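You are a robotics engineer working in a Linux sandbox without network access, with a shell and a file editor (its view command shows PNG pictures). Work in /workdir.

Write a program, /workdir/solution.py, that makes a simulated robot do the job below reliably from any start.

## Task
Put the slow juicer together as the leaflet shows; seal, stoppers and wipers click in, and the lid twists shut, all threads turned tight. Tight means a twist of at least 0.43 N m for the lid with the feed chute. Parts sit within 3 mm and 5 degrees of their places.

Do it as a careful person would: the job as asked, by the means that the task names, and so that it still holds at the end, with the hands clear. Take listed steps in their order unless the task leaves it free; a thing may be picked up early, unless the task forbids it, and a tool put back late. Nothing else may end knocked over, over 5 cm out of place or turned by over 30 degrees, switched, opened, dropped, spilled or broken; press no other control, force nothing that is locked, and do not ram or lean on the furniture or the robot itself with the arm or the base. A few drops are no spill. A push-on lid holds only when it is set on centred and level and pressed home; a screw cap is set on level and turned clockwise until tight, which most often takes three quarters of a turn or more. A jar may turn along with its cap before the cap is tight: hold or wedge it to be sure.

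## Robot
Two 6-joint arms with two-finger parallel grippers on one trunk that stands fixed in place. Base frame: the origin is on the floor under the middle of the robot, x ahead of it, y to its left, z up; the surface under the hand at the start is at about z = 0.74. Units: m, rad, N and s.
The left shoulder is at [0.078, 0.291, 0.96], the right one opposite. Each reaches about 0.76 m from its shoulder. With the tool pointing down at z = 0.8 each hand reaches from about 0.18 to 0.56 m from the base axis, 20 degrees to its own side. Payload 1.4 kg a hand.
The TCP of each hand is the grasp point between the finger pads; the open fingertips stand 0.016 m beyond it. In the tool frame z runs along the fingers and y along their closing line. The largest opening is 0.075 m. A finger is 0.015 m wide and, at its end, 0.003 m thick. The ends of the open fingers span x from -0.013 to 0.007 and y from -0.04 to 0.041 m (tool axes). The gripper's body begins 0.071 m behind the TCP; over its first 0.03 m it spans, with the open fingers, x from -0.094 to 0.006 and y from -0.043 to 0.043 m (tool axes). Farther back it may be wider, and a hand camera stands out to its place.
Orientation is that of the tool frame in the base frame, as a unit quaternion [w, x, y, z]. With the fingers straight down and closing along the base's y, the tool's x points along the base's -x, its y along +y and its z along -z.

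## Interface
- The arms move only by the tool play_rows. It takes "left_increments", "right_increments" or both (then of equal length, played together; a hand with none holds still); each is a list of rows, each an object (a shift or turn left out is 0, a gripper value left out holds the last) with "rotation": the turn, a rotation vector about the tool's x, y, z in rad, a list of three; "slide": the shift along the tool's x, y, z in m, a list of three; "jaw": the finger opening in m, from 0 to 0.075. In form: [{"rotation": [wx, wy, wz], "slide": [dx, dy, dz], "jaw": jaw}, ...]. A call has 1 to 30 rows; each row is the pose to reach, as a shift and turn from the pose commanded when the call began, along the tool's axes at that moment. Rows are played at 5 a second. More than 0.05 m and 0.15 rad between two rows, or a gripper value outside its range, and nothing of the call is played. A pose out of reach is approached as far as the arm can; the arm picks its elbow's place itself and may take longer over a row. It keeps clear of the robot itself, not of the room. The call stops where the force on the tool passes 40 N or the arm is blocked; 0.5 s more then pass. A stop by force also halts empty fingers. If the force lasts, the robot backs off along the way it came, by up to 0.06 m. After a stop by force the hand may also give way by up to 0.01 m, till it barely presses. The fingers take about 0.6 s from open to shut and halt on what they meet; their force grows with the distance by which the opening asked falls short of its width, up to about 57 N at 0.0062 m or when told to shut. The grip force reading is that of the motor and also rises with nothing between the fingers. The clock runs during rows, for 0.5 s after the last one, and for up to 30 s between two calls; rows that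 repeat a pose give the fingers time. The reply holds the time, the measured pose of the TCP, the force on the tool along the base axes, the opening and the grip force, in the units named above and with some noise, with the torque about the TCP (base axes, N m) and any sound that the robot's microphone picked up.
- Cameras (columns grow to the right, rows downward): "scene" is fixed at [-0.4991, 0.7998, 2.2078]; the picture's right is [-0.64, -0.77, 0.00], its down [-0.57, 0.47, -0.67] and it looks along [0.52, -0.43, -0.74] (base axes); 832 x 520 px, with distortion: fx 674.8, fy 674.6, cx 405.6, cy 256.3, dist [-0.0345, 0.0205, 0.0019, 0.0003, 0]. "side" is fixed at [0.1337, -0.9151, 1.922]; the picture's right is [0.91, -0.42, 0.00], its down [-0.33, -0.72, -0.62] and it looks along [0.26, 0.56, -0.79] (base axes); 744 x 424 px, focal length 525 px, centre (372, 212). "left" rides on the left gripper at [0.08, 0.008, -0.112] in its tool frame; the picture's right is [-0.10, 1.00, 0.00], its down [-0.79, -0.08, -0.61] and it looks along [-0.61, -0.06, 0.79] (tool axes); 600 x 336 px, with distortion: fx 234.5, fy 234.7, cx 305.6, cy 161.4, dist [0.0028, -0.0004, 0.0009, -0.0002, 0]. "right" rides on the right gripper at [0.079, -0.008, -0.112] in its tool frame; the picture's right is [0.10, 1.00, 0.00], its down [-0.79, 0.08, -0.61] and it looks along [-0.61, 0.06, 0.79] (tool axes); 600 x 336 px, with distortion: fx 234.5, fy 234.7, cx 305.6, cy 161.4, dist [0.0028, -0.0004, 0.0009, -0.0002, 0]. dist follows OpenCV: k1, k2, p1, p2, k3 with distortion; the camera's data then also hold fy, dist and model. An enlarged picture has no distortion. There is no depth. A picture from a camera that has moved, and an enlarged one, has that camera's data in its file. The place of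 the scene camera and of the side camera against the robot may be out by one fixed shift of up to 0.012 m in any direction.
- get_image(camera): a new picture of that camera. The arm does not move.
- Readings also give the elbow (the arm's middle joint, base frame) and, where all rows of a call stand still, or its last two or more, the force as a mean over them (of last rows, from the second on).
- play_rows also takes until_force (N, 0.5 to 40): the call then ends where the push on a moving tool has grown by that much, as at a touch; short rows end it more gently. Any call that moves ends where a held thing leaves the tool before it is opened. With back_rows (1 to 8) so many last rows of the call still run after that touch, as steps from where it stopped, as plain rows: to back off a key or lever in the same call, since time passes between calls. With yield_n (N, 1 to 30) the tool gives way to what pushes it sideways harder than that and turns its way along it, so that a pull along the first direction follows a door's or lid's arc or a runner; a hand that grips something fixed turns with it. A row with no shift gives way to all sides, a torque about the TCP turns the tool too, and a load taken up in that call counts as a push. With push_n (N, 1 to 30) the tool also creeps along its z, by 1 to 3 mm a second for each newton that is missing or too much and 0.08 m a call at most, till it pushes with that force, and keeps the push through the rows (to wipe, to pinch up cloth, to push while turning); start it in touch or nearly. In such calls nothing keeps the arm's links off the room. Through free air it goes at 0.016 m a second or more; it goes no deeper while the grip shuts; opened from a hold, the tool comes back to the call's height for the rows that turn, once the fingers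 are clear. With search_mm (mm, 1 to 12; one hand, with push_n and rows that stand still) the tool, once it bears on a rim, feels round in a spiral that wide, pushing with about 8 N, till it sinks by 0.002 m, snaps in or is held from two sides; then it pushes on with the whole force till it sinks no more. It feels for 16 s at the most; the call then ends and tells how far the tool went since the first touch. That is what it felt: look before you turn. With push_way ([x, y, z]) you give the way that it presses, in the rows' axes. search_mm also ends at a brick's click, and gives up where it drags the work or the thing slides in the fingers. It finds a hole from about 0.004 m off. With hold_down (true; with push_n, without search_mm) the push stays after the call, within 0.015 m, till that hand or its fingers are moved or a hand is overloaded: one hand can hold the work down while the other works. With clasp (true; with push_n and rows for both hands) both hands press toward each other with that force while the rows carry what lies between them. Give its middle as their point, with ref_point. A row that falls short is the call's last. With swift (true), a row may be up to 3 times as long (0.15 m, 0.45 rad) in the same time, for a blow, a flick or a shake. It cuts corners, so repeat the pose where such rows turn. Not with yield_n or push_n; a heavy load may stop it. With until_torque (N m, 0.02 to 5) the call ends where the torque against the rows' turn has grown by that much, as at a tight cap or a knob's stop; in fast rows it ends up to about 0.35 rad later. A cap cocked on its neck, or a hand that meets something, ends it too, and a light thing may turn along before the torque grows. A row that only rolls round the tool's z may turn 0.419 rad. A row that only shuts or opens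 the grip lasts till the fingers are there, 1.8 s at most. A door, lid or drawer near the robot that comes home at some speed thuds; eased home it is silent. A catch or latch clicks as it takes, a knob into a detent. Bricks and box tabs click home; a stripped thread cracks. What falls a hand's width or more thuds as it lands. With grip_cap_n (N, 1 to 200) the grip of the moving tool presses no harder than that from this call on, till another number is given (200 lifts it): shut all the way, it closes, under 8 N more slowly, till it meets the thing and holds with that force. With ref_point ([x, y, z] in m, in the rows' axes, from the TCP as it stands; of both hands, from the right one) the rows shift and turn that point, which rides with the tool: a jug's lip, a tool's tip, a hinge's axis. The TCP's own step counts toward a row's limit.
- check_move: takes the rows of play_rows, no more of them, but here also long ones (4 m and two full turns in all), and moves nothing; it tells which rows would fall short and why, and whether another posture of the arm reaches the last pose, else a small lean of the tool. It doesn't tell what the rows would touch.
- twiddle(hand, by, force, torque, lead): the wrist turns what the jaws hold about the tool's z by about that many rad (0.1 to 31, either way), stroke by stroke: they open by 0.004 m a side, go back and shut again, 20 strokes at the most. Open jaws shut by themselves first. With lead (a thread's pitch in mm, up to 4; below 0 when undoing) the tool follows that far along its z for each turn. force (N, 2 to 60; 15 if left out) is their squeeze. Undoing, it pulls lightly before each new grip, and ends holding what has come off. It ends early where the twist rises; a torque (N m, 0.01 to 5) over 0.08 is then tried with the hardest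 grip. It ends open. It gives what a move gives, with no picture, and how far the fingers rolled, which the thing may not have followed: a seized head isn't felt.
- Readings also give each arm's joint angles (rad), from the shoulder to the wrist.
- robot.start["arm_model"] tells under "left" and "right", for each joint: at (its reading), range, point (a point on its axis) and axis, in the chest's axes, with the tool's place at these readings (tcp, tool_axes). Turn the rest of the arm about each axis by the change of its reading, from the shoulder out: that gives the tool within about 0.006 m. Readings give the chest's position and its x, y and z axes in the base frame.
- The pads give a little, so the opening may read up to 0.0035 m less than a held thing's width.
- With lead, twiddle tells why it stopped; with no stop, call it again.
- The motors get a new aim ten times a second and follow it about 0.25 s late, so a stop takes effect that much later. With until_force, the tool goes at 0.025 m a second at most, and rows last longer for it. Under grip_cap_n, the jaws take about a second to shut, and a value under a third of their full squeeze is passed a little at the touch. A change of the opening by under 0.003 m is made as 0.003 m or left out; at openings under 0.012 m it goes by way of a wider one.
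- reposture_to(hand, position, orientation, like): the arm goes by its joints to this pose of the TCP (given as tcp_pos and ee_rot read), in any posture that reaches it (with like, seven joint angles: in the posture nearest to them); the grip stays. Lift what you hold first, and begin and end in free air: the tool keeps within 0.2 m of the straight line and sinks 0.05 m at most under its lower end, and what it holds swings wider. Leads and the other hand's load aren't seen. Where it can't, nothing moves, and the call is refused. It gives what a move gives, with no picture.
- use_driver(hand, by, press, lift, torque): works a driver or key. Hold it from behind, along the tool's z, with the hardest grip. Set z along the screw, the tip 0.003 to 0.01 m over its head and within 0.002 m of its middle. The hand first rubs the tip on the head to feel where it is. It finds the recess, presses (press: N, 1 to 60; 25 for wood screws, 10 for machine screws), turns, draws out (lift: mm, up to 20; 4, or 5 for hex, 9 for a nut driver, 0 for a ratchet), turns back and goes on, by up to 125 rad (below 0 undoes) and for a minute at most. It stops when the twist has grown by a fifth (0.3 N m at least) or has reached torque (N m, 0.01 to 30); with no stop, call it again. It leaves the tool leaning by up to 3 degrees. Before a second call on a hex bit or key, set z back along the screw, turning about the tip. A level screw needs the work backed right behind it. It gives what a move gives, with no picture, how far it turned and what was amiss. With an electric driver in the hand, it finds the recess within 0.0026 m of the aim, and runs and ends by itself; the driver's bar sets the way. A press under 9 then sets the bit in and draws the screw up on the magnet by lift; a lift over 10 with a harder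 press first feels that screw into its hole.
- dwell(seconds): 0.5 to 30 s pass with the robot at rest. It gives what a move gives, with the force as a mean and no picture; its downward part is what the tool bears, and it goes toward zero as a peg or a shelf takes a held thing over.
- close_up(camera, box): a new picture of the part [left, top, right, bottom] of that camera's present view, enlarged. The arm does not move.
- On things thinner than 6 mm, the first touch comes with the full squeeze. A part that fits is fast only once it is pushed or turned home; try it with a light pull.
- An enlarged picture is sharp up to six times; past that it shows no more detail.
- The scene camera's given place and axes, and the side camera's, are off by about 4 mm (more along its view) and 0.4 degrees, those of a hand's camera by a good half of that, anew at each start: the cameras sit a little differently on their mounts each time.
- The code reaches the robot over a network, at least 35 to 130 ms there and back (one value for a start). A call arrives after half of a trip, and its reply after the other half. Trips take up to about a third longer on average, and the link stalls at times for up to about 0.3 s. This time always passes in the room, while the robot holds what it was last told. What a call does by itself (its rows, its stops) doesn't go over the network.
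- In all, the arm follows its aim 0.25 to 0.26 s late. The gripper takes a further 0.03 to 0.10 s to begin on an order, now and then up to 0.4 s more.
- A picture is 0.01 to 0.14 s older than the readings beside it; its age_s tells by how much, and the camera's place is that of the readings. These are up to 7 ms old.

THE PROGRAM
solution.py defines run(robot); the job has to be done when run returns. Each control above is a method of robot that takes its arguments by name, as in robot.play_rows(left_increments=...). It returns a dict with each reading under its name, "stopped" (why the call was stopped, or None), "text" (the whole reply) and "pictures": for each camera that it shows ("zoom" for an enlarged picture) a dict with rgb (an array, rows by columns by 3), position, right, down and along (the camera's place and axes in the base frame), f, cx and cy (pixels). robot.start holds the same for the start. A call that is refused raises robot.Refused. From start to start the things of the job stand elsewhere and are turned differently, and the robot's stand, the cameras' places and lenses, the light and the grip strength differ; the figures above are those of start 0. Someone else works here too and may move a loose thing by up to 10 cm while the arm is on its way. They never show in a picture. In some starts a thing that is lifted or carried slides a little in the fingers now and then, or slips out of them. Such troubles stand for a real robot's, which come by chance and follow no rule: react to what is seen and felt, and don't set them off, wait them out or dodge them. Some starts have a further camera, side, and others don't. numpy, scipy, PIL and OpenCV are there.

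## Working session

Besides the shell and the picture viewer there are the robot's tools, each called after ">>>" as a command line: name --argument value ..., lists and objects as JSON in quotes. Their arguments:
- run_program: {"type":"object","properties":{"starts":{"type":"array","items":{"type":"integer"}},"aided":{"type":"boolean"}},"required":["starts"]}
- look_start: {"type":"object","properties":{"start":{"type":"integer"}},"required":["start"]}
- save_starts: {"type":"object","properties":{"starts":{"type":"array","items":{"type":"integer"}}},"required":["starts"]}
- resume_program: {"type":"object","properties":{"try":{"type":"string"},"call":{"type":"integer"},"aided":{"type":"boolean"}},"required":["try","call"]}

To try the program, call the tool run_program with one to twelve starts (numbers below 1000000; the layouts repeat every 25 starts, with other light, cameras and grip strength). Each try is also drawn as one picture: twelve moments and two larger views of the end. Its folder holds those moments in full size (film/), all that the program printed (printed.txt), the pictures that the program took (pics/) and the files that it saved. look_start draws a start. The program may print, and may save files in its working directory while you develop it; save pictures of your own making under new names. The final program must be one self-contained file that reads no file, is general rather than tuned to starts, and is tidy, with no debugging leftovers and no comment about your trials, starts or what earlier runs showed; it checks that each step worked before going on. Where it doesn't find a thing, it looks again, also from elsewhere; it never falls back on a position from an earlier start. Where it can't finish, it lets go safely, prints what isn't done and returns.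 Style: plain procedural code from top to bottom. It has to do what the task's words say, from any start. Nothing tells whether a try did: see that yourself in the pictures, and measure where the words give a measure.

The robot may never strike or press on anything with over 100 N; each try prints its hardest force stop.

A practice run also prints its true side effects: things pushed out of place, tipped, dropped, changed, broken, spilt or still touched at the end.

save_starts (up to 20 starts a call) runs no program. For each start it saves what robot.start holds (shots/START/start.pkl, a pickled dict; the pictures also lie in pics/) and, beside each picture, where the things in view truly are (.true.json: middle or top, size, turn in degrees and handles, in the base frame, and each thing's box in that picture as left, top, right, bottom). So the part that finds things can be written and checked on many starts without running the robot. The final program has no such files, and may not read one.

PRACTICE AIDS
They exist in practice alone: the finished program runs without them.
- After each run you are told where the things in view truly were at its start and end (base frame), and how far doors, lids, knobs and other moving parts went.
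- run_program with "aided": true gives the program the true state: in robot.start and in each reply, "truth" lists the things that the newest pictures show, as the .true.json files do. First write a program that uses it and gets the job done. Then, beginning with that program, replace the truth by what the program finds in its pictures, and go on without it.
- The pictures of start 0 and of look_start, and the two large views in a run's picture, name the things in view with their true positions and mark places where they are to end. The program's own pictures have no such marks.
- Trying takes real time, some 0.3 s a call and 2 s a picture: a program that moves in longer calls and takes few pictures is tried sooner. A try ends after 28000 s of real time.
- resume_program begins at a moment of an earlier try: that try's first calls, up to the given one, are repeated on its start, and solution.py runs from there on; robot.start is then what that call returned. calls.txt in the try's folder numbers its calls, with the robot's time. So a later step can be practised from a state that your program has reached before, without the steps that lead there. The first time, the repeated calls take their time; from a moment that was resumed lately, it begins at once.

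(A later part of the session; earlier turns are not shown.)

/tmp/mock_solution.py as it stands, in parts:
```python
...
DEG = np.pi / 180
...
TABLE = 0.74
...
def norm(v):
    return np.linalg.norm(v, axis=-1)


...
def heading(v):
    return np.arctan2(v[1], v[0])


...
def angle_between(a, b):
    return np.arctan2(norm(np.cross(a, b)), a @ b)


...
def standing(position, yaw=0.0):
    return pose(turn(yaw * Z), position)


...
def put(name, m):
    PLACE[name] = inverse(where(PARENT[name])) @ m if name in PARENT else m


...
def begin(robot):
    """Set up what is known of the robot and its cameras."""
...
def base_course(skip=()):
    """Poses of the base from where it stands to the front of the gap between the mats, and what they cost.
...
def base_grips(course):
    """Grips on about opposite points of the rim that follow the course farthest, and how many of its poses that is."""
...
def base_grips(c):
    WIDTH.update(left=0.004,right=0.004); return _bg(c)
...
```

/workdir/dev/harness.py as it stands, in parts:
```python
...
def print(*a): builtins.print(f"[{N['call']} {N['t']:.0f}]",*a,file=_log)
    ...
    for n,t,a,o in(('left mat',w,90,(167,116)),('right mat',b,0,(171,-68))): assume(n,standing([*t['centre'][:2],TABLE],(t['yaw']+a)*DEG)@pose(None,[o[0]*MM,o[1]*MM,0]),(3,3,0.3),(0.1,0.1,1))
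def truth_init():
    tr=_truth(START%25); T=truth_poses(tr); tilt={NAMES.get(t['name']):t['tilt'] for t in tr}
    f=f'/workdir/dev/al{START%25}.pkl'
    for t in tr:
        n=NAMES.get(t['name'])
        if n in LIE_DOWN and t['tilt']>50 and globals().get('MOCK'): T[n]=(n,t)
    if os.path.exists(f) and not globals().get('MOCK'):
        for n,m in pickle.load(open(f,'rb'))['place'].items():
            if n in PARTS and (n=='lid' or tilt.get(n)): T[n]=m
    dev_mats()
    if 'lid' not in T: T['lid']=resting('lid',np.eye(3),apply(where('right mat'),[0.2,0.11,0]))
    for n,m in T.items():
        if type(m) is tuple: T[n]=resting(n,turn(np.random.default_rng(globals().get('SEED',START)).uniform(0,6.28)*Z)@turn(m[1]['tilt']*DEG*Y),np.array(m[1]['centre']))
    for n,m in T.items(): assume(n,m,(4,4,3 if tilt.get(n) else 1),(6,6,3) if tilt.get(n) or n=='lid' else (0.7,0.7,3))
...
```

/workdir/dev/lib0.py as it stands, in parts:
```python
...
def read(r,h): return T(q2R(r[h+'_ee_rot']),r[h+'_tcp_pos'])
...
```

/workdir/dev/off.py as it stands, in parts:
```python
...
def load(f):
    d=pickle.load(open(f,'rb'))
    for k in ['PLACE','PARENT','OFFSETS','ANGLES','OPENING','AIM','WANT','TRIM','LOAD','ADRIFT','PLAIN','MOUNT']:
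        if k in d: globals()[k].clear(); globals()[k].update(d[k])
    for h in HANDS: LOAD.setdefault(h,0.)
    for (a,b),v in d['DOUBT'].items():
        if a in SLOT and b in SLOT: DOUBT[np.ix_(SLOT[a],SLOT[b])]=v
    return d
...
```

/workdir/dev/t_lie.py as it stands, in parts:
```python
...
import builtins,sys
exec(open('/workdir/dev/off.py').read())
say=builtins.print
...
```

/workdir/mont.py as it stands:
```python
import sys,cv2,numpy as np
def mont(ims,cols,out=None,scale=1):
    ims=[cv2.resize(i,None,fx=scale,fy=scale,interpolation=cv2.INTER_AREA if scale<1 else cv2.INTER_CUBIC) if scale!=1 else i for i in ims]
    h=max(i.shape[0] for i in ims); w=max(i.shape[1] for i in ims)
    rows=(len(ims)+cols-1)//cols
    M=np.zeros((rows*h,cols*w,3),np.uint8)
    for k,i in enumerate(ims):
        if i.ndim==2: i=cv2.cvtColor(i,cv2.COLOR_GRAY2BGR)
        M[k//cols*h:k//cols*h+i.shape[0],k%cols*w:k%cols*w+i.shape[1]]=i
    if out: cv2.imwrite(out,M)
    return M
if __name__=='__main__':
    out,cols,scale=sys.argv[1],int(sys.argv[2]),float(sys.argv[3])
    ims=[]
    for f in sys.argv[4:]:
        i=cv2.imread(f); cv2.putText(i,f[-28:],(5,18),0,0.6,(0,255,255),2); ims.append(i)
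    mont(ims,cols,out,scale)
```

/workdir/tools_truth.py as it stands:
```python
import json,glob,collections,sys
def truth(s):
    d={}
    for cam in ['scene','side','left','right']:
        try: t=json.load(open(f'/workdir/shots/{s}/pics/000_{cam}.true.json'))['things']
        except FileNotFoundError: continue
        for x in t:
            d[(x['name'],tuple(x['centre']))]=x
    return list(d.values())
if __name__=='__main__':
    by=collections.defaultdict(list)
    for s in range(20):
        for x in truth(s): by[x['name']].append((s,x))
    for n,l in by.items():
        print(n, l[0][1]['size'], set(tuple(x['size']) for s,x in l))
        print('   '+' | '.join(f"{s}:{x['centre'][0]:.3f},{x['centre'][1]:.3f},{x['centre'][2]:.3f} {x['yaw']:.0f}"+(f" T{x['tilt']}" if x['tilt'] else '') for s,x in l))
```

View /workdir/runs/051_start135/film.png

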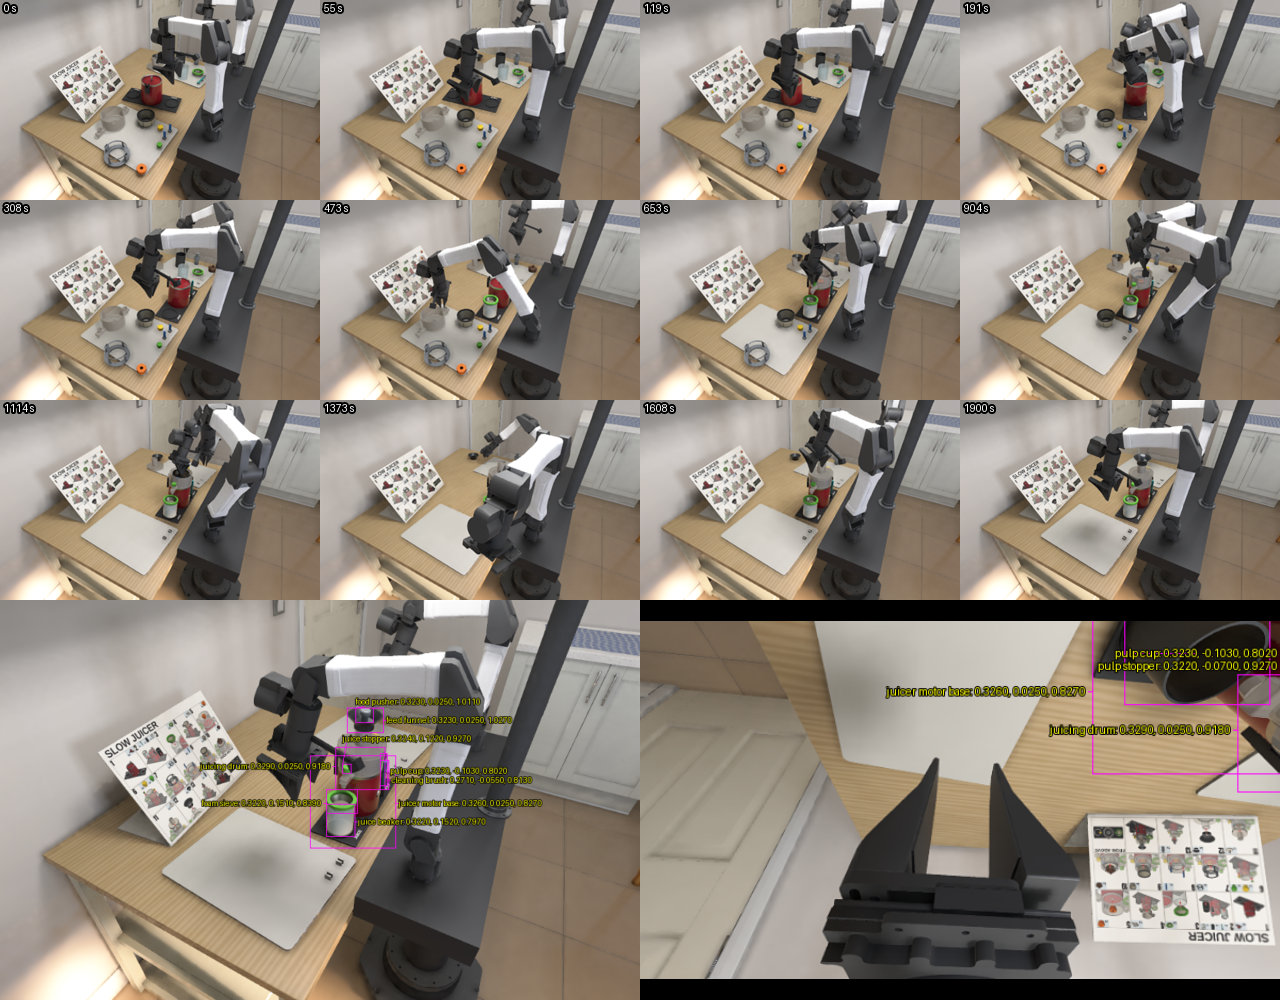

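```bash
cd /workdir && cat > dev/t_b134.py <<'E'
import builtins,sys
exec(open('/workdir/dev/off.py').read())
exec(open('/workdir/dev/harness.py').read()[open('/workdir/dev/harness.py').read().index('def truth_init'):].split('\n\n')[0]) if 0 else None
E
grep -n "def truth_init" -A22 dev/harness.py; cat src/45_move.py; awk '$2>1230 && $2<1420' runs/051_start135/calls.txt | awk '{printf "%s:%s:%s ", $1,$2,substr($4,1,5)}'; cat dev/crop2.py
```

```text
57:def truth_init():
58-    tr=_truth(START%25); T=truth_poses(tr); tilt={NAMES.get(t['name']):t['tilt'] for t in tr}
59-    f=f'/workdir/dev/al{START%25}.pkl'
60-    for t in tr:
61-        n=NAMES.get(t['name'])
62-        if n in LIE_DOWN and t['tilt']>50 and globals().get('MOCK'): T[n]=(n,t)
63-    if os.path.exists(f) and not globals().get('MOCK'):
64-        for n,m in pickle.load(open(f,'rb'))['place'].items():
65-            if n in PARTS and (n=='lid' or tilt.get(n)): T[n]=m
66-    dev_mats()
67-    if 'lid' not in T: T['lid']=resting('lid',np.eye(3),apply(where('right mat'),[0.2,0.11,0]))
68-    for n,m in T.items():
69-        if type(m) is tuple: T[n]=resting(n,turn(np.random.default_rng(globals().get('SEED',START)).uniform(0,6.28)*Z)@turn(m[1]['tilt']*DEG*Y),np.array(m[1]['centre']))
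70-    for n,m in T.items(): assume(n,m,(4,4,3 if tilt.get(n) else 1),(6,6,3) if tilt.get(n) or n=='lid' else (0.7,0.7,3))
71-def tool_pose(hand,x,y,z,az,tilt): return pose(turn(SIDE[hand]*az*DEG*Z)@turn(-tilt*DEG*Y)@np.diag([-1.,1,-1]),[x,SIDE[hand]*y,z])
72-def dev_survey():
73-    for h in HANDS: see_fingers(h)
74-    names=[n for n in PARTS if n in PLACE]
75-    look(['base'],fixed_cameras())
76-    for k,p in enumerate([(0.27,0.36,0.98,0,-8),(0.47,0.40,0.97,10,14),(0.30,0.17,1.02,-35,10),(0.27,0.45,1.04,5,25)]):
77-        follow({h:in_steps(h,[WANT[h],joints(h,tool_pose(h,*p))]) for h in HANDS})
78-        for h in HANDS:
79-            shots=[enlarge(h+' camera',b) for b in([10,0,310,168],[290,0,590,168])]

# ---------------------------------------------------------------- moving the arms

LINE = {}      # the robot, and its last reply
HEARD = []     # the sounds of each call
AIM = {}       # hand -> the joint angles last commanded
WANT = {}      # hand -> the readings that this aim is meant to bring about
TRIM = {}      # hand -> what the joints have been found to need beyond that
LOAD = {}      # hand -> the weight that it bears
ADRIFT = set()  # hands whose aim the robot has changed by itself
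STIFFNESS = np.array([80, 80, 80, 10, 10, 10])
SHAKE = np.array([0.5, 0.7, -0.7, 0.7, 0.7, 0.7]) * DEG
CALMING = [(-1) ** k * size for k, size in enumerate(np.linspace(1.5, 0.5, 8))] + [0]


class Setback(Exception):
    """A step did not go as planned."""


def call(control, **arguments):
    try:
        reply = LINE['reply'] = getattr(LINE['robot'], control)(**arguments)
    except LINE['robot'].Refused as refusal:
        raise Setback(f'the robot refused a move: {refusal}') from refusal
    HEARD.append(reply.get('heard') or '')
    for hand in HANDS:
        track(hand, joints(hand, read_pose(reply, hand)))
        OPENING[hand] = reply[hand + '_opening']
    return reply


def aim_for(hand, q, down=0.0, twist=0.0):
    """The command under which the soft joints stand at q, bear the hand's load, press down and twist clockwise."""
    return q + TRIM[hand] + np.array([0, 0, LOAD[hand] - down, 0, 0, -twist]) @ jacobian(hand, q) / STIFFNESS


def rows_for(hand, aims, **more):
    back = inverse(links(hand, AIM[hand])[-1])
    rows, last = [], np.zeros(3)
    for step in (back @ links(hand, q)[-1] for q in aims):
        short = turn_of(step)
        last = min(short, short - 2 * np.pi * unit(short), key=lambda vector: norm(vector - last))
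        rows.append({'slide': step[:3, 3].tolist(), 'rotation': last.tolist(), **more})
    return rows


def allowed(ways):
    """Whether the robot would take its hands along these readings without meeting itself."""
    rows = {hand + '_increments': rows_for(hand, way) for hand, way in ways.items()}
    return 'would meet' not in LINE['robot'].check_move(**rows)['text']


def play(aims, jaws=None, **options):
    """Send joint aims, a list for each hand. Tells whether they were played to their end."""
    count = max(map(len, aims.values()))
    for done in range(0, count, 24):
        rows = {}
        for hand, way in aims.items():
            way = [way[min(k, len(way) - 1)] for k in range(done, min(done + 24, count))]
            jaw = {'jaw': float(np.clip(jaws[hand], 0, WIDEST))} if jaws else {}
            rows[hand + '_increments'] = rows_for(hand, way, **jaw)
            AIM[hand] = way[-1]
            loosen(hand, 0.3, 0.08)
        reply = call('play_rows', **rows, **options)
        if reply['stopped'] or any('out of reach' in key for key in reply):
            for hand in aims:
                AIM[hand] = WANT[hand] = ANGLES[hand]
                TRIM[hand] = np.zeros(6)
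                ADRIFT.add(hand)
            return False
    return True


def renew_aim(hand):
    """Give the arm a known aim where it stands; for free air only."""
    m = links(hand, ANGLES[hand])[-1]
    q = joints(hand, m)
    call('reposture_to', hand=hand, position=m[:3, 3].tolist(),
         orientation=np.roll(Rotation.from_matrix(m[:3, :3]).as_quat(), 1).tolist(),
         like=LINE['reply'][hand + '_joint angles'])
    AIM[hand] = WANT[hand] = q
    ADRIFT.discard(hand)


def in_steps(hand, corners, stride=0.03):
    """Joint angles from the first corner through the others, so close that the tool's steps stay within stride."""
    way = []
    for a, b in zip(corners, corners[1:]):
        rates = [jacobian(hand, q) @ (b - a) for q in (a, (a + b) / 2, b)]
        count = int(max(max(norm(rate[:3]), 0.3 * norm(rate[3:])) for rate in rates) / stride) + 1
        way += list(np.linspace(a, b, count + 1)[1:])
    return way


def follow(ways, calm=False, tremble=0.0, down=(0,), twist=0.0, jaws=None, **options):
    """Lead the hands along lists of readings, pressing down with a force for each; the last force stays.

    Shaking frees the joints from their friction.
    """
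    aims = {}
    for hand, way in ways.items():
        rows = [aim_for(hand, q, down[min(k, len(down) - 1)], twist) for k, q in enumerate(way)]
        shaken = [row + tremble * (-1) ** (len(way) - k) * SHAKE for k, row in enumerate(rows)]
        aims[hand] = in_steps(hand, [AIM[hand], shaken[0]], 0.04) + shaken[1:]
        aims[hand] += [rows[-1] + size * SHAKE for size in (CALMING if calm else [0])]
        WANT[hand] = way[-1]
    return play(aims, jaws, **options)


def straight(hand, goal, stride=0.02):
    """Readings along a straight line to a pose."""
    start = tool_at(hand, WANT[hand])
    count = int(max(norm(goal[:3, 3] - start[:3, 3]), 0.25 * norm(turn_of(goal @ inverse(start)))) / stride) + 1
    way = angles_for(hand, np.array([between(start, goal, (k + 1) / count) for k in range(count)]))
    if slack(way).min() < 0.02:
        raise Setback(f'the {hand} hand cannot reach that far')
    return list(way)


def glide(goals, stride=0.02, **options):
    if not follow({hand: straight(hand, goal, stride) for hand, goal in goals.items()}, **options):
        raise Setback('a hand was stopped')


def settle(goals, stride=0.012):
    """Glide through free air, come to rest, and learn from what the joints still miss."""
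    glide(goals, stride, tremble=0.7, calm=True)
    for hand in goals:
        miss = WANT[hand] - ANGLES[hand]
        print('    settle',hand,miss/DEG,(jacobian(hand,ANGLES[hand])[:3]@miss/MM).round(1))  #DBG
        TRIM[hand] = np.clip(TRIM[hand] + miss - np.clip(0.7 * miss, -0.3 * DEG, 0.3 * DEG), -3 * DEG, 3 * DEG)


def set_jaws(jaws, **options):
    return play({hand: [AIM[hand]] for hand in jaws}, jaws, **options)


def raised(hand, q, height):
    """Readings that hold the hand higher up: straight above if the arm can do that, else by a swing."""
    above = angles_for(hand, shifted(tool_at(hand, q), height * Z))
    return above if slack(above) > 0.06 else q + np.array([0, -2, 0, 1, 0, 0]) * height


def route(hand, end):
    """Readings from the present ones to end that keep the arm and its load clear of everything."""
    start, load, things = WANT[hand], held_by(hand), obstacles()
    if slack(end) < 0.02:
        return None
    detours = [[]] + [[raised(hand, start, a), raised(hand, end, b)]
                      for a, b in sorted(itertools.product((0, 0.06, 0.12, 0.2, 0.3), repeat=2), key=sum)[1:]]
    for size in np.linspace(0.1, 0.5, 60):
        a, b = (raised(hand, q, 0.2 * DICE.random()) for q in (start, end))
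        detours.append([a, (a + b) / 2 + [0, -0.3, 0, 0.15, 0, 0] + size * DICE.normal(size=6), b])
    best = -np.inf, None
    for corners in detours:
        if corners and slack(np.array(corners)).min() < min(0.06, slack(start), slack(end)):
            continue
        way = np.array([start] + in_steps(hand, [start, *corners, end]))
        tools = tool_at(hand, way)
        length = np.r_[0, np.cumsum(norm(np.diff(tools[:, :3, 3], axis=0)))]
        gaps = np.array([clearance(tools, OPENING[hand], things, load), arm_room(hand, way, things),
                         gap_to_other(hand, way, [WANT[other(hand)]]) - 0.03])
        ends = np.minimum(gaps[:, :1] + 0.1 * length, gaps[:, -1:] + 0.1 * (length[-1] - length))
        spare = min((gaps - np.minimum(ends - MM, 0.9 * FAR)).min(), 0)
        if (spare > best[0] and (gaps > np.minimum(ends - 4 * MM, 6 * MM)).all()
                and allowed({hand: way[::-1][::len(way) // 25 + 1][::-1]})):
            narrow = np.minimum(gaps[0, 1:], gaps[0, :-1]) < 0.015
            best = spare, [q for a, b, slow in zip(way, way[1:], narrow) for q in np.linspace(a, b, 2 + 2 * slow)[1:]]
        if best[0] == 0:
            break
    return best[1]


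def travel(hand, goal, needed=True):
    """Take a hand to a pose round all that is in the way. Tells whether there was a way."""
    if hand in ADRIFT:
        renew_aim(hand)
    way = route(hand, angles_for(hand, goal))
    if needed and not way and travel(other(hand), resting_pose(other(hand), 0.3), False):
        way = route(hand, angles_for(hand, goal))
    if way:
        TRIM[hand] = np.zeros(6)
        if not follow({hand: way}):
            raise Setback(f'the {hand} hand was stopped on its way')
    elif needed:
        raise Setback(f'there is no free way for the {hand} hand')
    return bool(way)


def hovering(hand, x, y, z, outward, tilt):
    """A pose with the fingers down and tilted ahead; y and the turn outward count toward the hand's own side."""
    rotation = turn(SIDE[hand] * outward * DEG * Z) @ turn(-tilt * DEG * Y) @ np.diag([-1.0, 1, -1])
    return pose(rotation, [x, SIDE[hand] * y, z])


def resting_pose(hand, aside=0.0):
    """A pose over the hand's own mat, or swung aside from there by some length."""
    return turned(hovering(hand, 0.34, 0.33, 1.0, 0, 15), aside / 0.28 * SIDE[hand] * Z, shoulder(hand))


def go_home(*hands):
    for hand in hands:
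        if norm(where(hand)[:3, 3] - resting_pose(hand)[:3, 3]) > 0.03:
            travel(hand, resting_pose(hand))
1317:1231.0:play_ 1318:1231.2:check 1319:1236.0:play_ 1320:1237.0:play_ 1321:1237.1:close 1322:1237.2:close 1323:1237.3:close 1324:1237.4:close 1325:1237.5:close 1326:1237.5:close 1327:1237.6:close 1328:1237.7:close 1329:1237.9:close 1330:1238.0:close 1331:1238.1:close 1332:1238.2:close 1333:1238.3:close 1334:1238.4:close 1335:1238.5:close 1336:1238.9:check 1337:1240.3:play_ 1338:1240.4:close 1339:1243.6:play_ 1340:1243.7:close 1341:1246.4:play_ 1342:1246.5:close 1343:1249.8:play_ 1344:1250.8:play_ 1345:1252.2:play_ 1346:1253.6:play_ 1347:1255.2:play_ 1348:1255.4:check 1349:1259.2:play_ 1350:1259.3:check 1351:1264.7:play_ 1352:1265.9:play_ 1353:1266.0:close 1354:1266.1:close 1355:1266.2:close 1356:1266.3:close 1357:1266.4:close 1358:1266.5:close 1359:1266.6:close 1360:1266.7:close 1361:1266.8:close 1362:1266.9:close 1363:1267.0:close 1364:1267.1:close 1365:1267.3:check 1366:1272.5:play_ 1367:1273.5:dwell 1368:1273.6:close 1369:1273.7:close 1370:1273.8:close 1371:1274.0:check 1372:1277.0:play_ 1373:1278.0:dwell 1374:1278.1:close 1375:1278.2:close 1376:1278.3:close 1377:1278.4:check 1378:1282.2:play_ 1379:1283.3:dwell 1380:1283.4:close 1381:1283.5:close 1382:1283.5:close 1383:1283.7:check 1384:1285.8:play_ 1385:1286.9:dwell 1386:1287.0:close 1387:1287.1:close 1388:1287.2:close 1389:1287.3:check 1390:1289.5:play_ 1391:1290.6:dwell 1392:1290.7:close 1393:1290.8:close 1394:1290.9:close 1395:1291.0:check 1396:1292.8:play_ 1397:1293.8:dwell 1398:1293.9:close 1399:1294.0:close 1400:1294.1:close 1401:1294.2:check 1402:1295.6:play_ 1403:1295.7:check 1404:1300.7:play_ 1405:1301.8:dwell 1406:1301.9:close 1407:1302.0:close 1408:1302.1:close 1409:1302.2:check 1410:1305.6:play_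 1411:1306.7:dwell 1412:1306.8:close 1413:1306.9:close 1414:1307.0:close 1415:1307.1:check 1416:1309.9:play_ 1417:1311.0:dwell 1418:1311.1:close 1419:1311.2:close 1420:1311.3:close 1421:1311.6:check 1422:1314.0:play_ 1423:1315.1:dwell 1424:1315.2:close 1425:1315.3:close 1426:1315.3:close 1427:1315.5:check 1428:1317.7:play_ 1429:1318.7:dwell 1430:1318.8:close 1431:1318.9:close 1432:1319.0:close 1433:1319.1:check 1434:1320.9:play_ 1435:1328.2:check 1436:1331.0:play_ 1437:1332.1:dwell 1438:1332.2:close 1439:1332.3:check 1440:1334.6:play_ 1441:1335.7:dwell 1442:1335.8:close 1443:1335.9:check 1444:1339.5:play_ 1445:1342.0:check 1446:1346.0:play_ 1447:1347.2:play_ 1448:1347.3:close 1449:1347.4:close 1450:1347.5:close 1451:1347.6:close 1452:1347.7:close 1453:1347.8:close 1454:1347.9:close 1455:1348.0:close 1456:1348.1:close 1457:1348.2:close 1458:1348.3:close 1459:1348.4:close 1460:1348.4:close 1461:1348.5:close 1462:1348.7:close 1463:1349.2:check 1464:1350.5:play_ 1465:1350.6:close 1466:1353.8:play_ 1467:1353.8:close 1468:1356.6:play_ 1469:1356.6:close 1470:1360.0:play_ 1471:1362.7:play_ 1472:1363.7:play_ 1473:1365.2:play_ 1474:1366.6:play_ 1475:1368.0:play_ 1476:1369.4:play_ 1477:1369.5:check 1478:1373.1:play_ 1479:1373.2:check 1480:1378.6:play_ 1481:1380.2:play_ 1482:1380.3:close 1483:1380.4:close 1484:1380.5:close 1485:1380.6:close 1486:1380.7:close 1487:1380.8:close 1488:1380.9:close 1489:1381.0:close 1490:1381.1:close 1491:1381.2:close 1492:1381.3:close 1493:1381.4:close 1494:1381.5:check 1495:1386.9:play_ 1496:1388.0:dwell 1497:1388.0:close 1498:1388.1:close 1499:1388.2:close 1500:1388.4:check 1501:1391.6:play_ 1502:1392.7:dwell 1503:1392.8:close 1504:1392.9:close 1505:1393.0:close 1506:1393.1:check 1507:1396.8:play_ 1508:1397.8:dwell 1509:1397.9:close 1510:1398.0:close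 1511:1398.1:close 1512:1398.2:check 1513:1400.2:play_ 1514:1401.3:dwell 1515:1401.4:close 1516:1401.4:close 1517:1401.5:close 1518:1401.7:check 1519:1404.7:play_ 1520:1405.7:dwell 1521:1405.8:close 1522:1405.9:close 1523:1406.0:close 1524:1406.2:check 1525:1408.2:play_ 1526:1409.2:dwell 1527:1409.3:close 1528:1409.4:close 1529:1409.5:close 1530:1409.6:check 1531:1411.0:play_ 1532:1411.1:check 1533:1416.1:play_ 1534:1417.2:dwell 1535:1417.3:close 1536:1417.3:close 1537:1417.5:close 1538:1417.6:check """python3 dev/crop2.py run x y half from to count: best crops round a table point from pictures numbered from..to"""
import sys,glob,json,cv2,numpy as np
sys.path.insert(0,'/workdir'); from mont import mont
run,x,y,half=sys.argv[1],*map(float,sys.argv[2:5]); a,b,cnt=map(int,sys.argv[5:8]); P=np.array([x,y,0.76]); out=[]
for f in glob.glob(f'/workdir/runs/{run}/pics/*.json'):
    n=int(f.split('/')[-1].split('_')[0])
    if not a<=n<=b: continue
    j=json.load(open(f)); d=P-j['position']; z=d@j['along']
    if z<0.05: continue
    u,v=j['cx']+j['f']*(d@j['right'])/z,j['cy']+j['f']*(d@j['down'])/z; im=cv2.imread(f[:-4]+'png'); h,w=im.shape[:2]; m=min(u,v,w-u,h-v)/j['f']*z
    if m>0.015: out.append((j['f']/z,n,im,u,v))
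ims=[]
for s,n,im,u,v in sorted(out,key=lambda o:-o[0])[:cnt]:
    k=130/(half*s); o=cv2.warpAffine(im,np.array([[k,0,130-k*u],[0,k,130-k*v]]),(260,260)); cv2.putText(o,str(n),(5,18),0,0.6,(0,255,255),2); ims.append(o)
mont(ims,4,'/workdir/v/a.png')
```

```bash
cd /workdir && python3 - <<'E'
import glob,json,cv2,numpy as np
from mont import mont
P=np.array([0.71,-0.437,0.758]); out=[]
for f in glob.glob('runs/051_start135/pics/*.json'):
    n=int(f.split('/')[-1].split('_')[0]); j=json.load(open(f))
    d=np.linalg.norm(P-j['position'])
    if n>1200 and d<0.2: out.append((n,d,f,j))
out.sort(key=lambda o:o[0])
for n,d,f,j in out: print(n,round(d,3),np.round(j['position'],3),np.round(j['along'],2),round(j['f']))
ims=[]
for n,d,f,j in [o for o in out if o[1]<0.168][:16]:
    im=cv2.resize(cv2.imread(f[:-4]+'png'),(420,235)); cv2.putText(im,str(n),(5,18),0,0.6,(0,255,255),2); ims.append(im)
mont(ims,4,'v/a.png')
E
cat > dev/t_b134.py <<'E'
import builtins,sys
exec(open('/workdir/dev/off.py').read())
_h=open('/workdir/dev/harness.py').read()
E
sed -n 1,56p dev/harness.py | cut -c1-220; cat dev/env.py | cut -c1-200
```

```text
1396 0.199 [ 0.608 -0.318  0.881] [ 0.33 -0.76 -0.55] 584
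1398 0.199 [ 0.609 -0.316  0.879] [ 0.33 -0.77 -0.55] 586
1524 0.199 [ 0.582 -0.515  0.888] [ 0.57  0.54 -0.62] 547
1526 0.197 [ 0.581 -0.514  0.885] [ 0.57  0.54 -0.62] 546
1661 0.186 [ 0.619 -0.522  0.896] [ 0.52  0.5  -0.69] 559
1663 0.185 [ 0.62  -0.52   0.896] [ 0.52  0.51 -0.69] 558
1787 0.176 [ 0.664 -0.328  0.888] [ 0.32 -0.74 -0.59] 586
1789 0.176 [ 0.663 -0.326  0.887] [ 0.32 -0.74 -0.59] 593
1791 0.174 [ 0.663 -0.326  0.884] [ 0.32 -0.74 -0.59] 586
1924 0.199 [ 0.585 -0.349  0.885] [ 0.54 -0.74 -0.4 ] 580
1927 0.175 [ 0.6   -0.35   0.863] [ 0.53 -0.74 -0.41] 576
1929 0.175 [ 0.601 -0.348  0.862] [ 0.53 -0.75 -0.41] 577
1931 0.176 [ 0.6   -0.348  0.862] [ 0.53 -0.74 -0.41] 580
2054 0.197 [ 0.563 -0.471  0.885] [ 0.74  0.52 -0.41] 533
2056 0.175 [ 0.576 -0.477  0.863] [ 0.74  0.53 -0.42] 517
2058 0.174 [ 0.576 -0.479  0.861] [ 0.74  0.53 -0.42] 518
2064 0.177 [ 0.588 -0.487  0.876] [ 0.73  0.53 -0.43] 467

# ================= dev harness
import os,sys,time,json,pickle,re,glob,traceback,builtins
np.set_printoptions(precision=2, suppress=True, linewidth=220)
cv2.setNumThreads(1)
sys.path.insert(0,'/workdir')
_s=open('/workdir/dev/env.py').read(); exec(_s[_s.index('NAMES='):])
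from tools_truth import truth as _truth
_m=re.search(r'start(\d+)',os.getcwd()); START=int(_m.group(1)) if _m else 0
_log=open('log.txt','a',buffering=1); N={'call':0,'ov':0,'t':0}; _T0=time.time()
def print(*a): builtins.print(f"[{N['call']} {N['t']:.0f}]",*a,file=_log)
class Spy:
    def __init__(s,r): s.r=r; s.start=r.start; s.Refused=r.Refused
    def __getattr__(s,n):
        def f(**k):
            r=getattr(s.r,n)(**k); N['call']+=1; N['t']=r.get('t',N['t'])
            x=[(a,b) for a,b in r.items() if not a.startswith(('left_','right_','chest')) and a not in('t','text','truth','pictures','stopped') and 'joints allow' not in a]
            if n not in('close_up','check_move') and (r.get('stopped') or x): print('  !!',n,r.get('stopped'),str(x)[:300])
            if n=='check_move' and 'would' in r['text']: print('  check:',r['text'][:130])
            if 'truth' in r: N['truth']=r['truth']
            return r
        return f
_measure=measure
def measure(views,*a,**k):
    b={n:where(n) for _,n in views}; r=_measure(views,*a,**k); names=list(dict.fromkeys(n for _,n in views))
    shots=list({id(s):s for s,_ in views if s}.values())
    if DRAW and shots:
        os.makedirs('views',exist_ok=True)
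        pickle.dump(dict(where={n:where(n) for n in PLACE},support=r,shots=[dict(camera=s['camera'],f=s['f'],centre=s['centre'],size=s['size'],jpg=cv2.imencode('.jpg',s['rgb'][...,::-1],[1,97,cv2.IMWRITE_JPEG_SAMPLING_FA
            state={k:dict(globals()[k]) for k in('PLACE','PARENT','ANGLES','OPENING','OFFSETS')}),open(f"views/{N['ov']+1:03d}.pkl",'wb'))
        N['ov']+=1; os.makedirs('ov',exist_ok=True)
        ims=[draw(s,[n for x,n in views if x is s],size=400,label=f"{N['ov']} {s['camera']}") for s in shots[:4]]
        cv2.imwrite(f"ov/{N['ov']:03d}.jpg",np.hstack(ims))
    print(f"  ov{N['ov']}",','.join(s['camera'][:2] for s in shots),' '.join(f"{n}:{r[n]:.2f}"+(f"{((middle(n)-apply(b[n],pivot(n)))/MM).round(1)}" if len(names)<4 else '') for n in names if r[n] is not None))
    return r
DRAW=True
STATE=['PLACE','PARENT','OFFSETS','ANGLES','OPENING','AIM','WANT','TRIM','LOAD','ADRIFT','PLAIN','MOUNT']
def checkpoint(tag):
    call('dwell',seconds=0.5); os.makedirs('/workdir/ck',exist_ok=True); dump(tag,f"/workdir/ck/{START}_{N['t']:.1f}_{os.path.basename(os.getcwd())[:3]}.pkl"); print('CHECKPOINT',tag,'call',N['call'])
def dump(tag,f):
    d={k:globals()[k] for k in STATE if k!='PLAIN'}; d['PLAIN']={c:{a:b for a,b in p.items() if a!='robot'} for c,p in PLAIN.items()}
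    d['DOUBT']={(a,b):DOUBT[np.ix_(SLOT[a],SLOT[b])] for a in SLOT for b in SLOT}; d['N']={k:v for k,v in N.items() if k!='truth'}; d['tag']=tag; d['reply']={k:v for k,v in LINE['reply'].items() if k not in('pictures','t
    pickle.dump(d,open(f,'wb'))
def restore(robot):
    r=robot.start; fs=glob.glob(f'/workdir/ck/{START}_*.pkl'); fs=sorted(fs,key=lambda f:abs(float(f.split('_')[-2])-r['t']))[:8]; ds=[pickle.load(open(f,'rb')) for f in fs]
    d=min(ds,key=lambda d:sum(norm(np.subtract(d['reply'][h+'_tcp_pos'],r[h+'_tcp_pos'])) for h in HANDS)+0.002*abs(d['reply']['t']-r['t']))
    for k in STATE:
        if k in d: globals()[k].clear(); globals()[k].update(d[k])
    for (a,b),v in d['DOUBT'].items():
        if a in SLOT and b in SLOT: DOUBT[np.ix_(SLOT[a],SLOT[b])]=v
    for h in HANDS: LOAD.setdefault(h,0.0)
    if 'left mat' not in PLACE: dev_mats()
    N.update(d['N']); LINE.update(robot=robot,reply=r); print('RESTORED',d['tag'],d['reply']['t'],r['t'],[np.subtract(d['reply'][h+'_tcp_pos'],r[h+'_tcp_pos'])/MM for h in HANDS]); return d['tag']
def dev_mats():
    tr=_truth(START%25); w=min([t for t in tr if t['name']=='silicone wiper'],key=lambda t:t['centre'][1]); b=[t for t in tr if 'brush' in t['name']][0]
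    for n,t,a,o in(('left mat',w,90,(167,116)),('right mat',b,0,(171,-68))): assume(n,standing([*t['centre'][:2],TABLE],(t['yaw']+a)*DEG)@pose(None,[o[0]*MM,o[1]*MM,0]),(3,3,0.3),(0.1,0.1,1))
import pickle,sys,time,json,os
sys.path.insert(0,'/workdir')
from mont import mont
for f in('00_head','10_solids','25_robot','30_fit'): exec(open(f'/workdir/src/{f}.py').read())
np.set_printoptions(precision=3, suppress=True, linewidth=200)
exec(open('/workdir/dev/params.py').read())
if os.path.exists('/workdir/dev/P.json'): P.update(json.load(open('/workdir/dev/P.json')))
PARTS=build(P); PIXEL_ORIGIN=0.0
NAMES={'juicer motor base':'base','juice beaker':'beaker','foam sieve':'sieve','pulp cup':'cup','cleaning brush':'brush','juicing drum':'drum','wiper frame':'frame','steel strainer':'strainer','auger'
def campose(p):
    R=np.array([p['right'],p['down'],p['along']]).T; u,s,v=np.linalg.svd(R); return pose(u@v,p['position'])
def truth_poses(tr):
    out={}; w=0
    for t in tr:
        n=NAMES.get(t['name'])
        if n is None: w+=1; n=f'wiper {w}'
        c=np.array(t['centre']); R=turn(Z*t['yaw']*DEG); mid=np.array([0,0,t['size'][2]/2])
        if n=='brush': R=R@np.array([[0,-1,0],[0,0,-1],[1,0,0.]]); mid=np.array([0.004,0,0.0625])
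        if n=='base': mid[1]=0.003
        if n=='drum': mid[1]=0.005
        if n=='lid': mid[2]=0.032
        out[n]=pose(R,c-R@mid)
    return out
def draw(shot,names,crop=True,size=450,label='',raw=False):
    im=shot['rgb'][...,::-1].copy(); pts=[]
    for n in names:
        s=scan(shot,n,0.002)
        if s: pts.append((s['pixels'],match(s,0)[3]))
    if not pts: return np.zeros((size,size,3),np.uint8)
    a=np.vstack([p for p,w in pts]); c=(a.min(0)+a.max(0))/2; r=(a.max(0)-a.min(0)).max()/2*1.12+6
    if not crop: c=shot['size']/2; r=c.max()
    k=size/(2*r); A=np.array([[k,0,size/2-k*c[0]],[0,k,size/2-k*c[1]]]); im=cv2.warpAffine(im,A,(size,size),flags=cv2.INTER_CUBIC)
    for p,w in [] if raw else pts:
        for q,x in zip(p@A[:,:2].T+A[:,2],w): cv2.circle(im,(int(q[0]*16),int(q[1]*16)),17,(255,255,0) if x>0.3 else (0,0,255),-1,cv2.LINE_AA,4)
    if sh_flip(shot): im=im[::-1,::-1].copy()
    cv2.putText(im,label,(4,14),0,0.5,(255,0,255),2); return im
def rd(r,h): q=r[h+'_ee_rot']; return pose(Rotation.from_quat([*q[1:],q[0]]).as_matrix(),r[h+'_tcp_pos'])
def saveP(): json.dump(P,open('/workdir/dev/P.json','w'))
def add_robot(sh,r,campose_,own=None):
    for h in HANDS:
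        M=rd(r,h); mine=h==own
        sol=hand_solids(M,r[h+'_opening'])+([] if mine else [(LENS,M)]+arm_solids(h,joints(h,M)[0]))
        sh['robot']+=[(p,np.linalg.inv(m)@campose_,0.001 if mine else 0.012) for p,m in sol]
def sh_flip(shot): return where(shot['camera'])[2,1]>0Traceback (most recent call last):
  File "<stdin>", line 13, in <module>
  File "/workdir/mont.py", line 4, in mont
    h=max(i.shape[0] for i in ims); w=max(i.shape[1] for i in ims)
ValueError: max() iterable argument is empty
```

View /workdir/v/a.png

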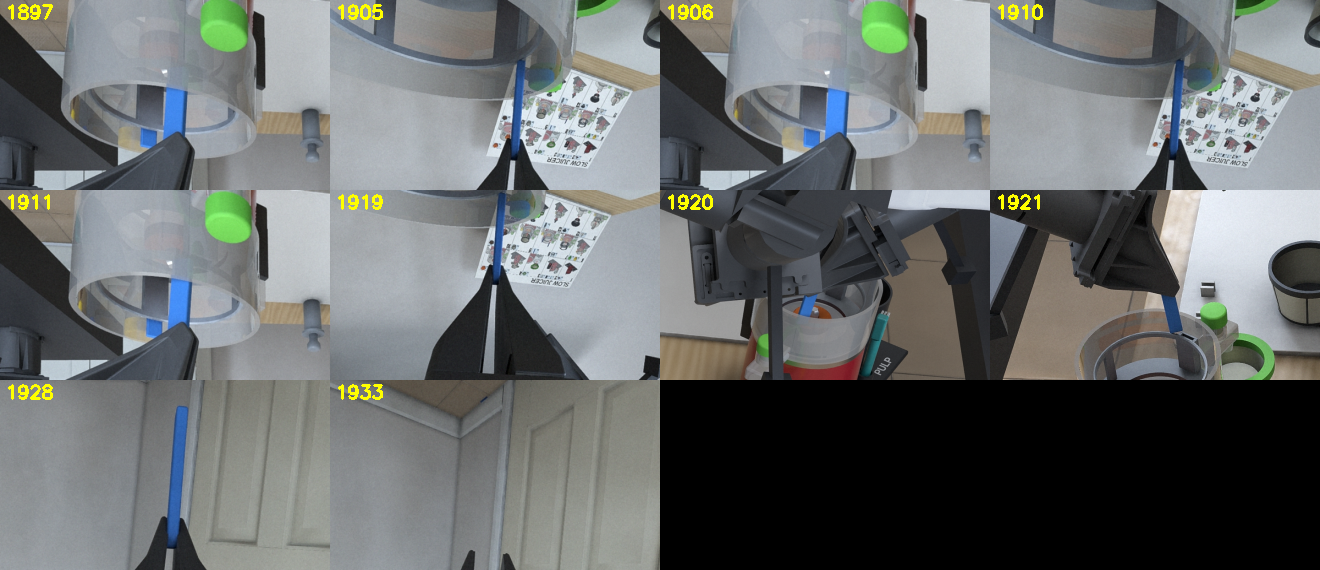

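```bash
cd /workdir && python3 - <<'E'
import glob,json,cv2,numpy as np
from mont import mont
P=np.array([0.71,-0.437,0.758]); out=[]
for f in glob.glob('runs/051_start135/pics/*.json'):
    n=int(f.split('/')[-1].split('_')[0]); j=json.load(open(f))
    d=np.linalg.norm(P-j['position'])
    if n>1200 and d<0.2: out.append((n,d,f,j))
out.sort(key=lambda o:o[0])
ims=[]
for n,d,f,j in [o for o in out if o[0] in (1396,1398,1524,1526,1661,1663,1787,1791,1924,1931,2054,2058)]:
    im=cv2.resize(cv2.imread(f[:-4]+'png'),(480,269)); cv2.putText(im,str(n),(5,18),0,0.6,(0,255,255),2); ims.append(im)
mont(ims,3,'v/a.png')
E
cat > dev/t_b134.py <<'E'
import builtins,sys
exec(open('/workdir/dev/off.py').read())
_h=open('/workdir/dev/harness.py').read()
from tools_truth import truth as _truth
START=9; MOCK=True
exec(_h[_h.index('def dev_mats'):_h.index('def tool_pose')])
class R: start=pickle.load(open('/workdir/shots/9/start.pkl','rb'))
begin(R); truth_init()
say=builtins.print
def print(*a): pass
def trial(x,y,yaw):
    put('base',standing([x,y,TABLE],yaw*DEG)); c,cost=base_course()
    try: g,count=base_grips(c); res=f'{count}/{len(c)} tilts {np.array([angle_between(-Z, m[:3, 2]) for m in g.values()]) // DEG}'
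    except Setback: res=f'NONE/{len(c)}'
    say(x,y,yaw,res,'end',c[-1][:2,3].round(3),round(heading(c[-1][:3,0])/DEG), 'next',[(round(m[0,3],3),round(m[1,3],3),round(heading(m[:3,0])/DEG)) for m in c[1:4]],flush=True)
    return c
if __name__=='__main__':
    trial(0.539,-0.053,28); trial(0.345,-0.07,-60); trial(0.345,-0.06,-60); trial(0.355,-0.07,-60); trial(0.345,-0.05,-60)
E
python3 dev/t_b134.py
```

```text
Traceback (most recent call last):
  File "<string>", line 22, in call
AttributeError: type object 'R' has no attribute 'reposture_to'

During handling of the above exception, another exception occurred:

Traceback (most recent call last):
  File "/workdir/dev/t_b134.py", line 8, in <module>
    begin(R); truth_init()
    ~~~~~^^^
  File "<string>", line 24, in begin
  File "<string>", line 78, in renew_aim
  File "<string>", line 23, in call
AttributeError: type object 'R' has no attribute 'Refused'
```

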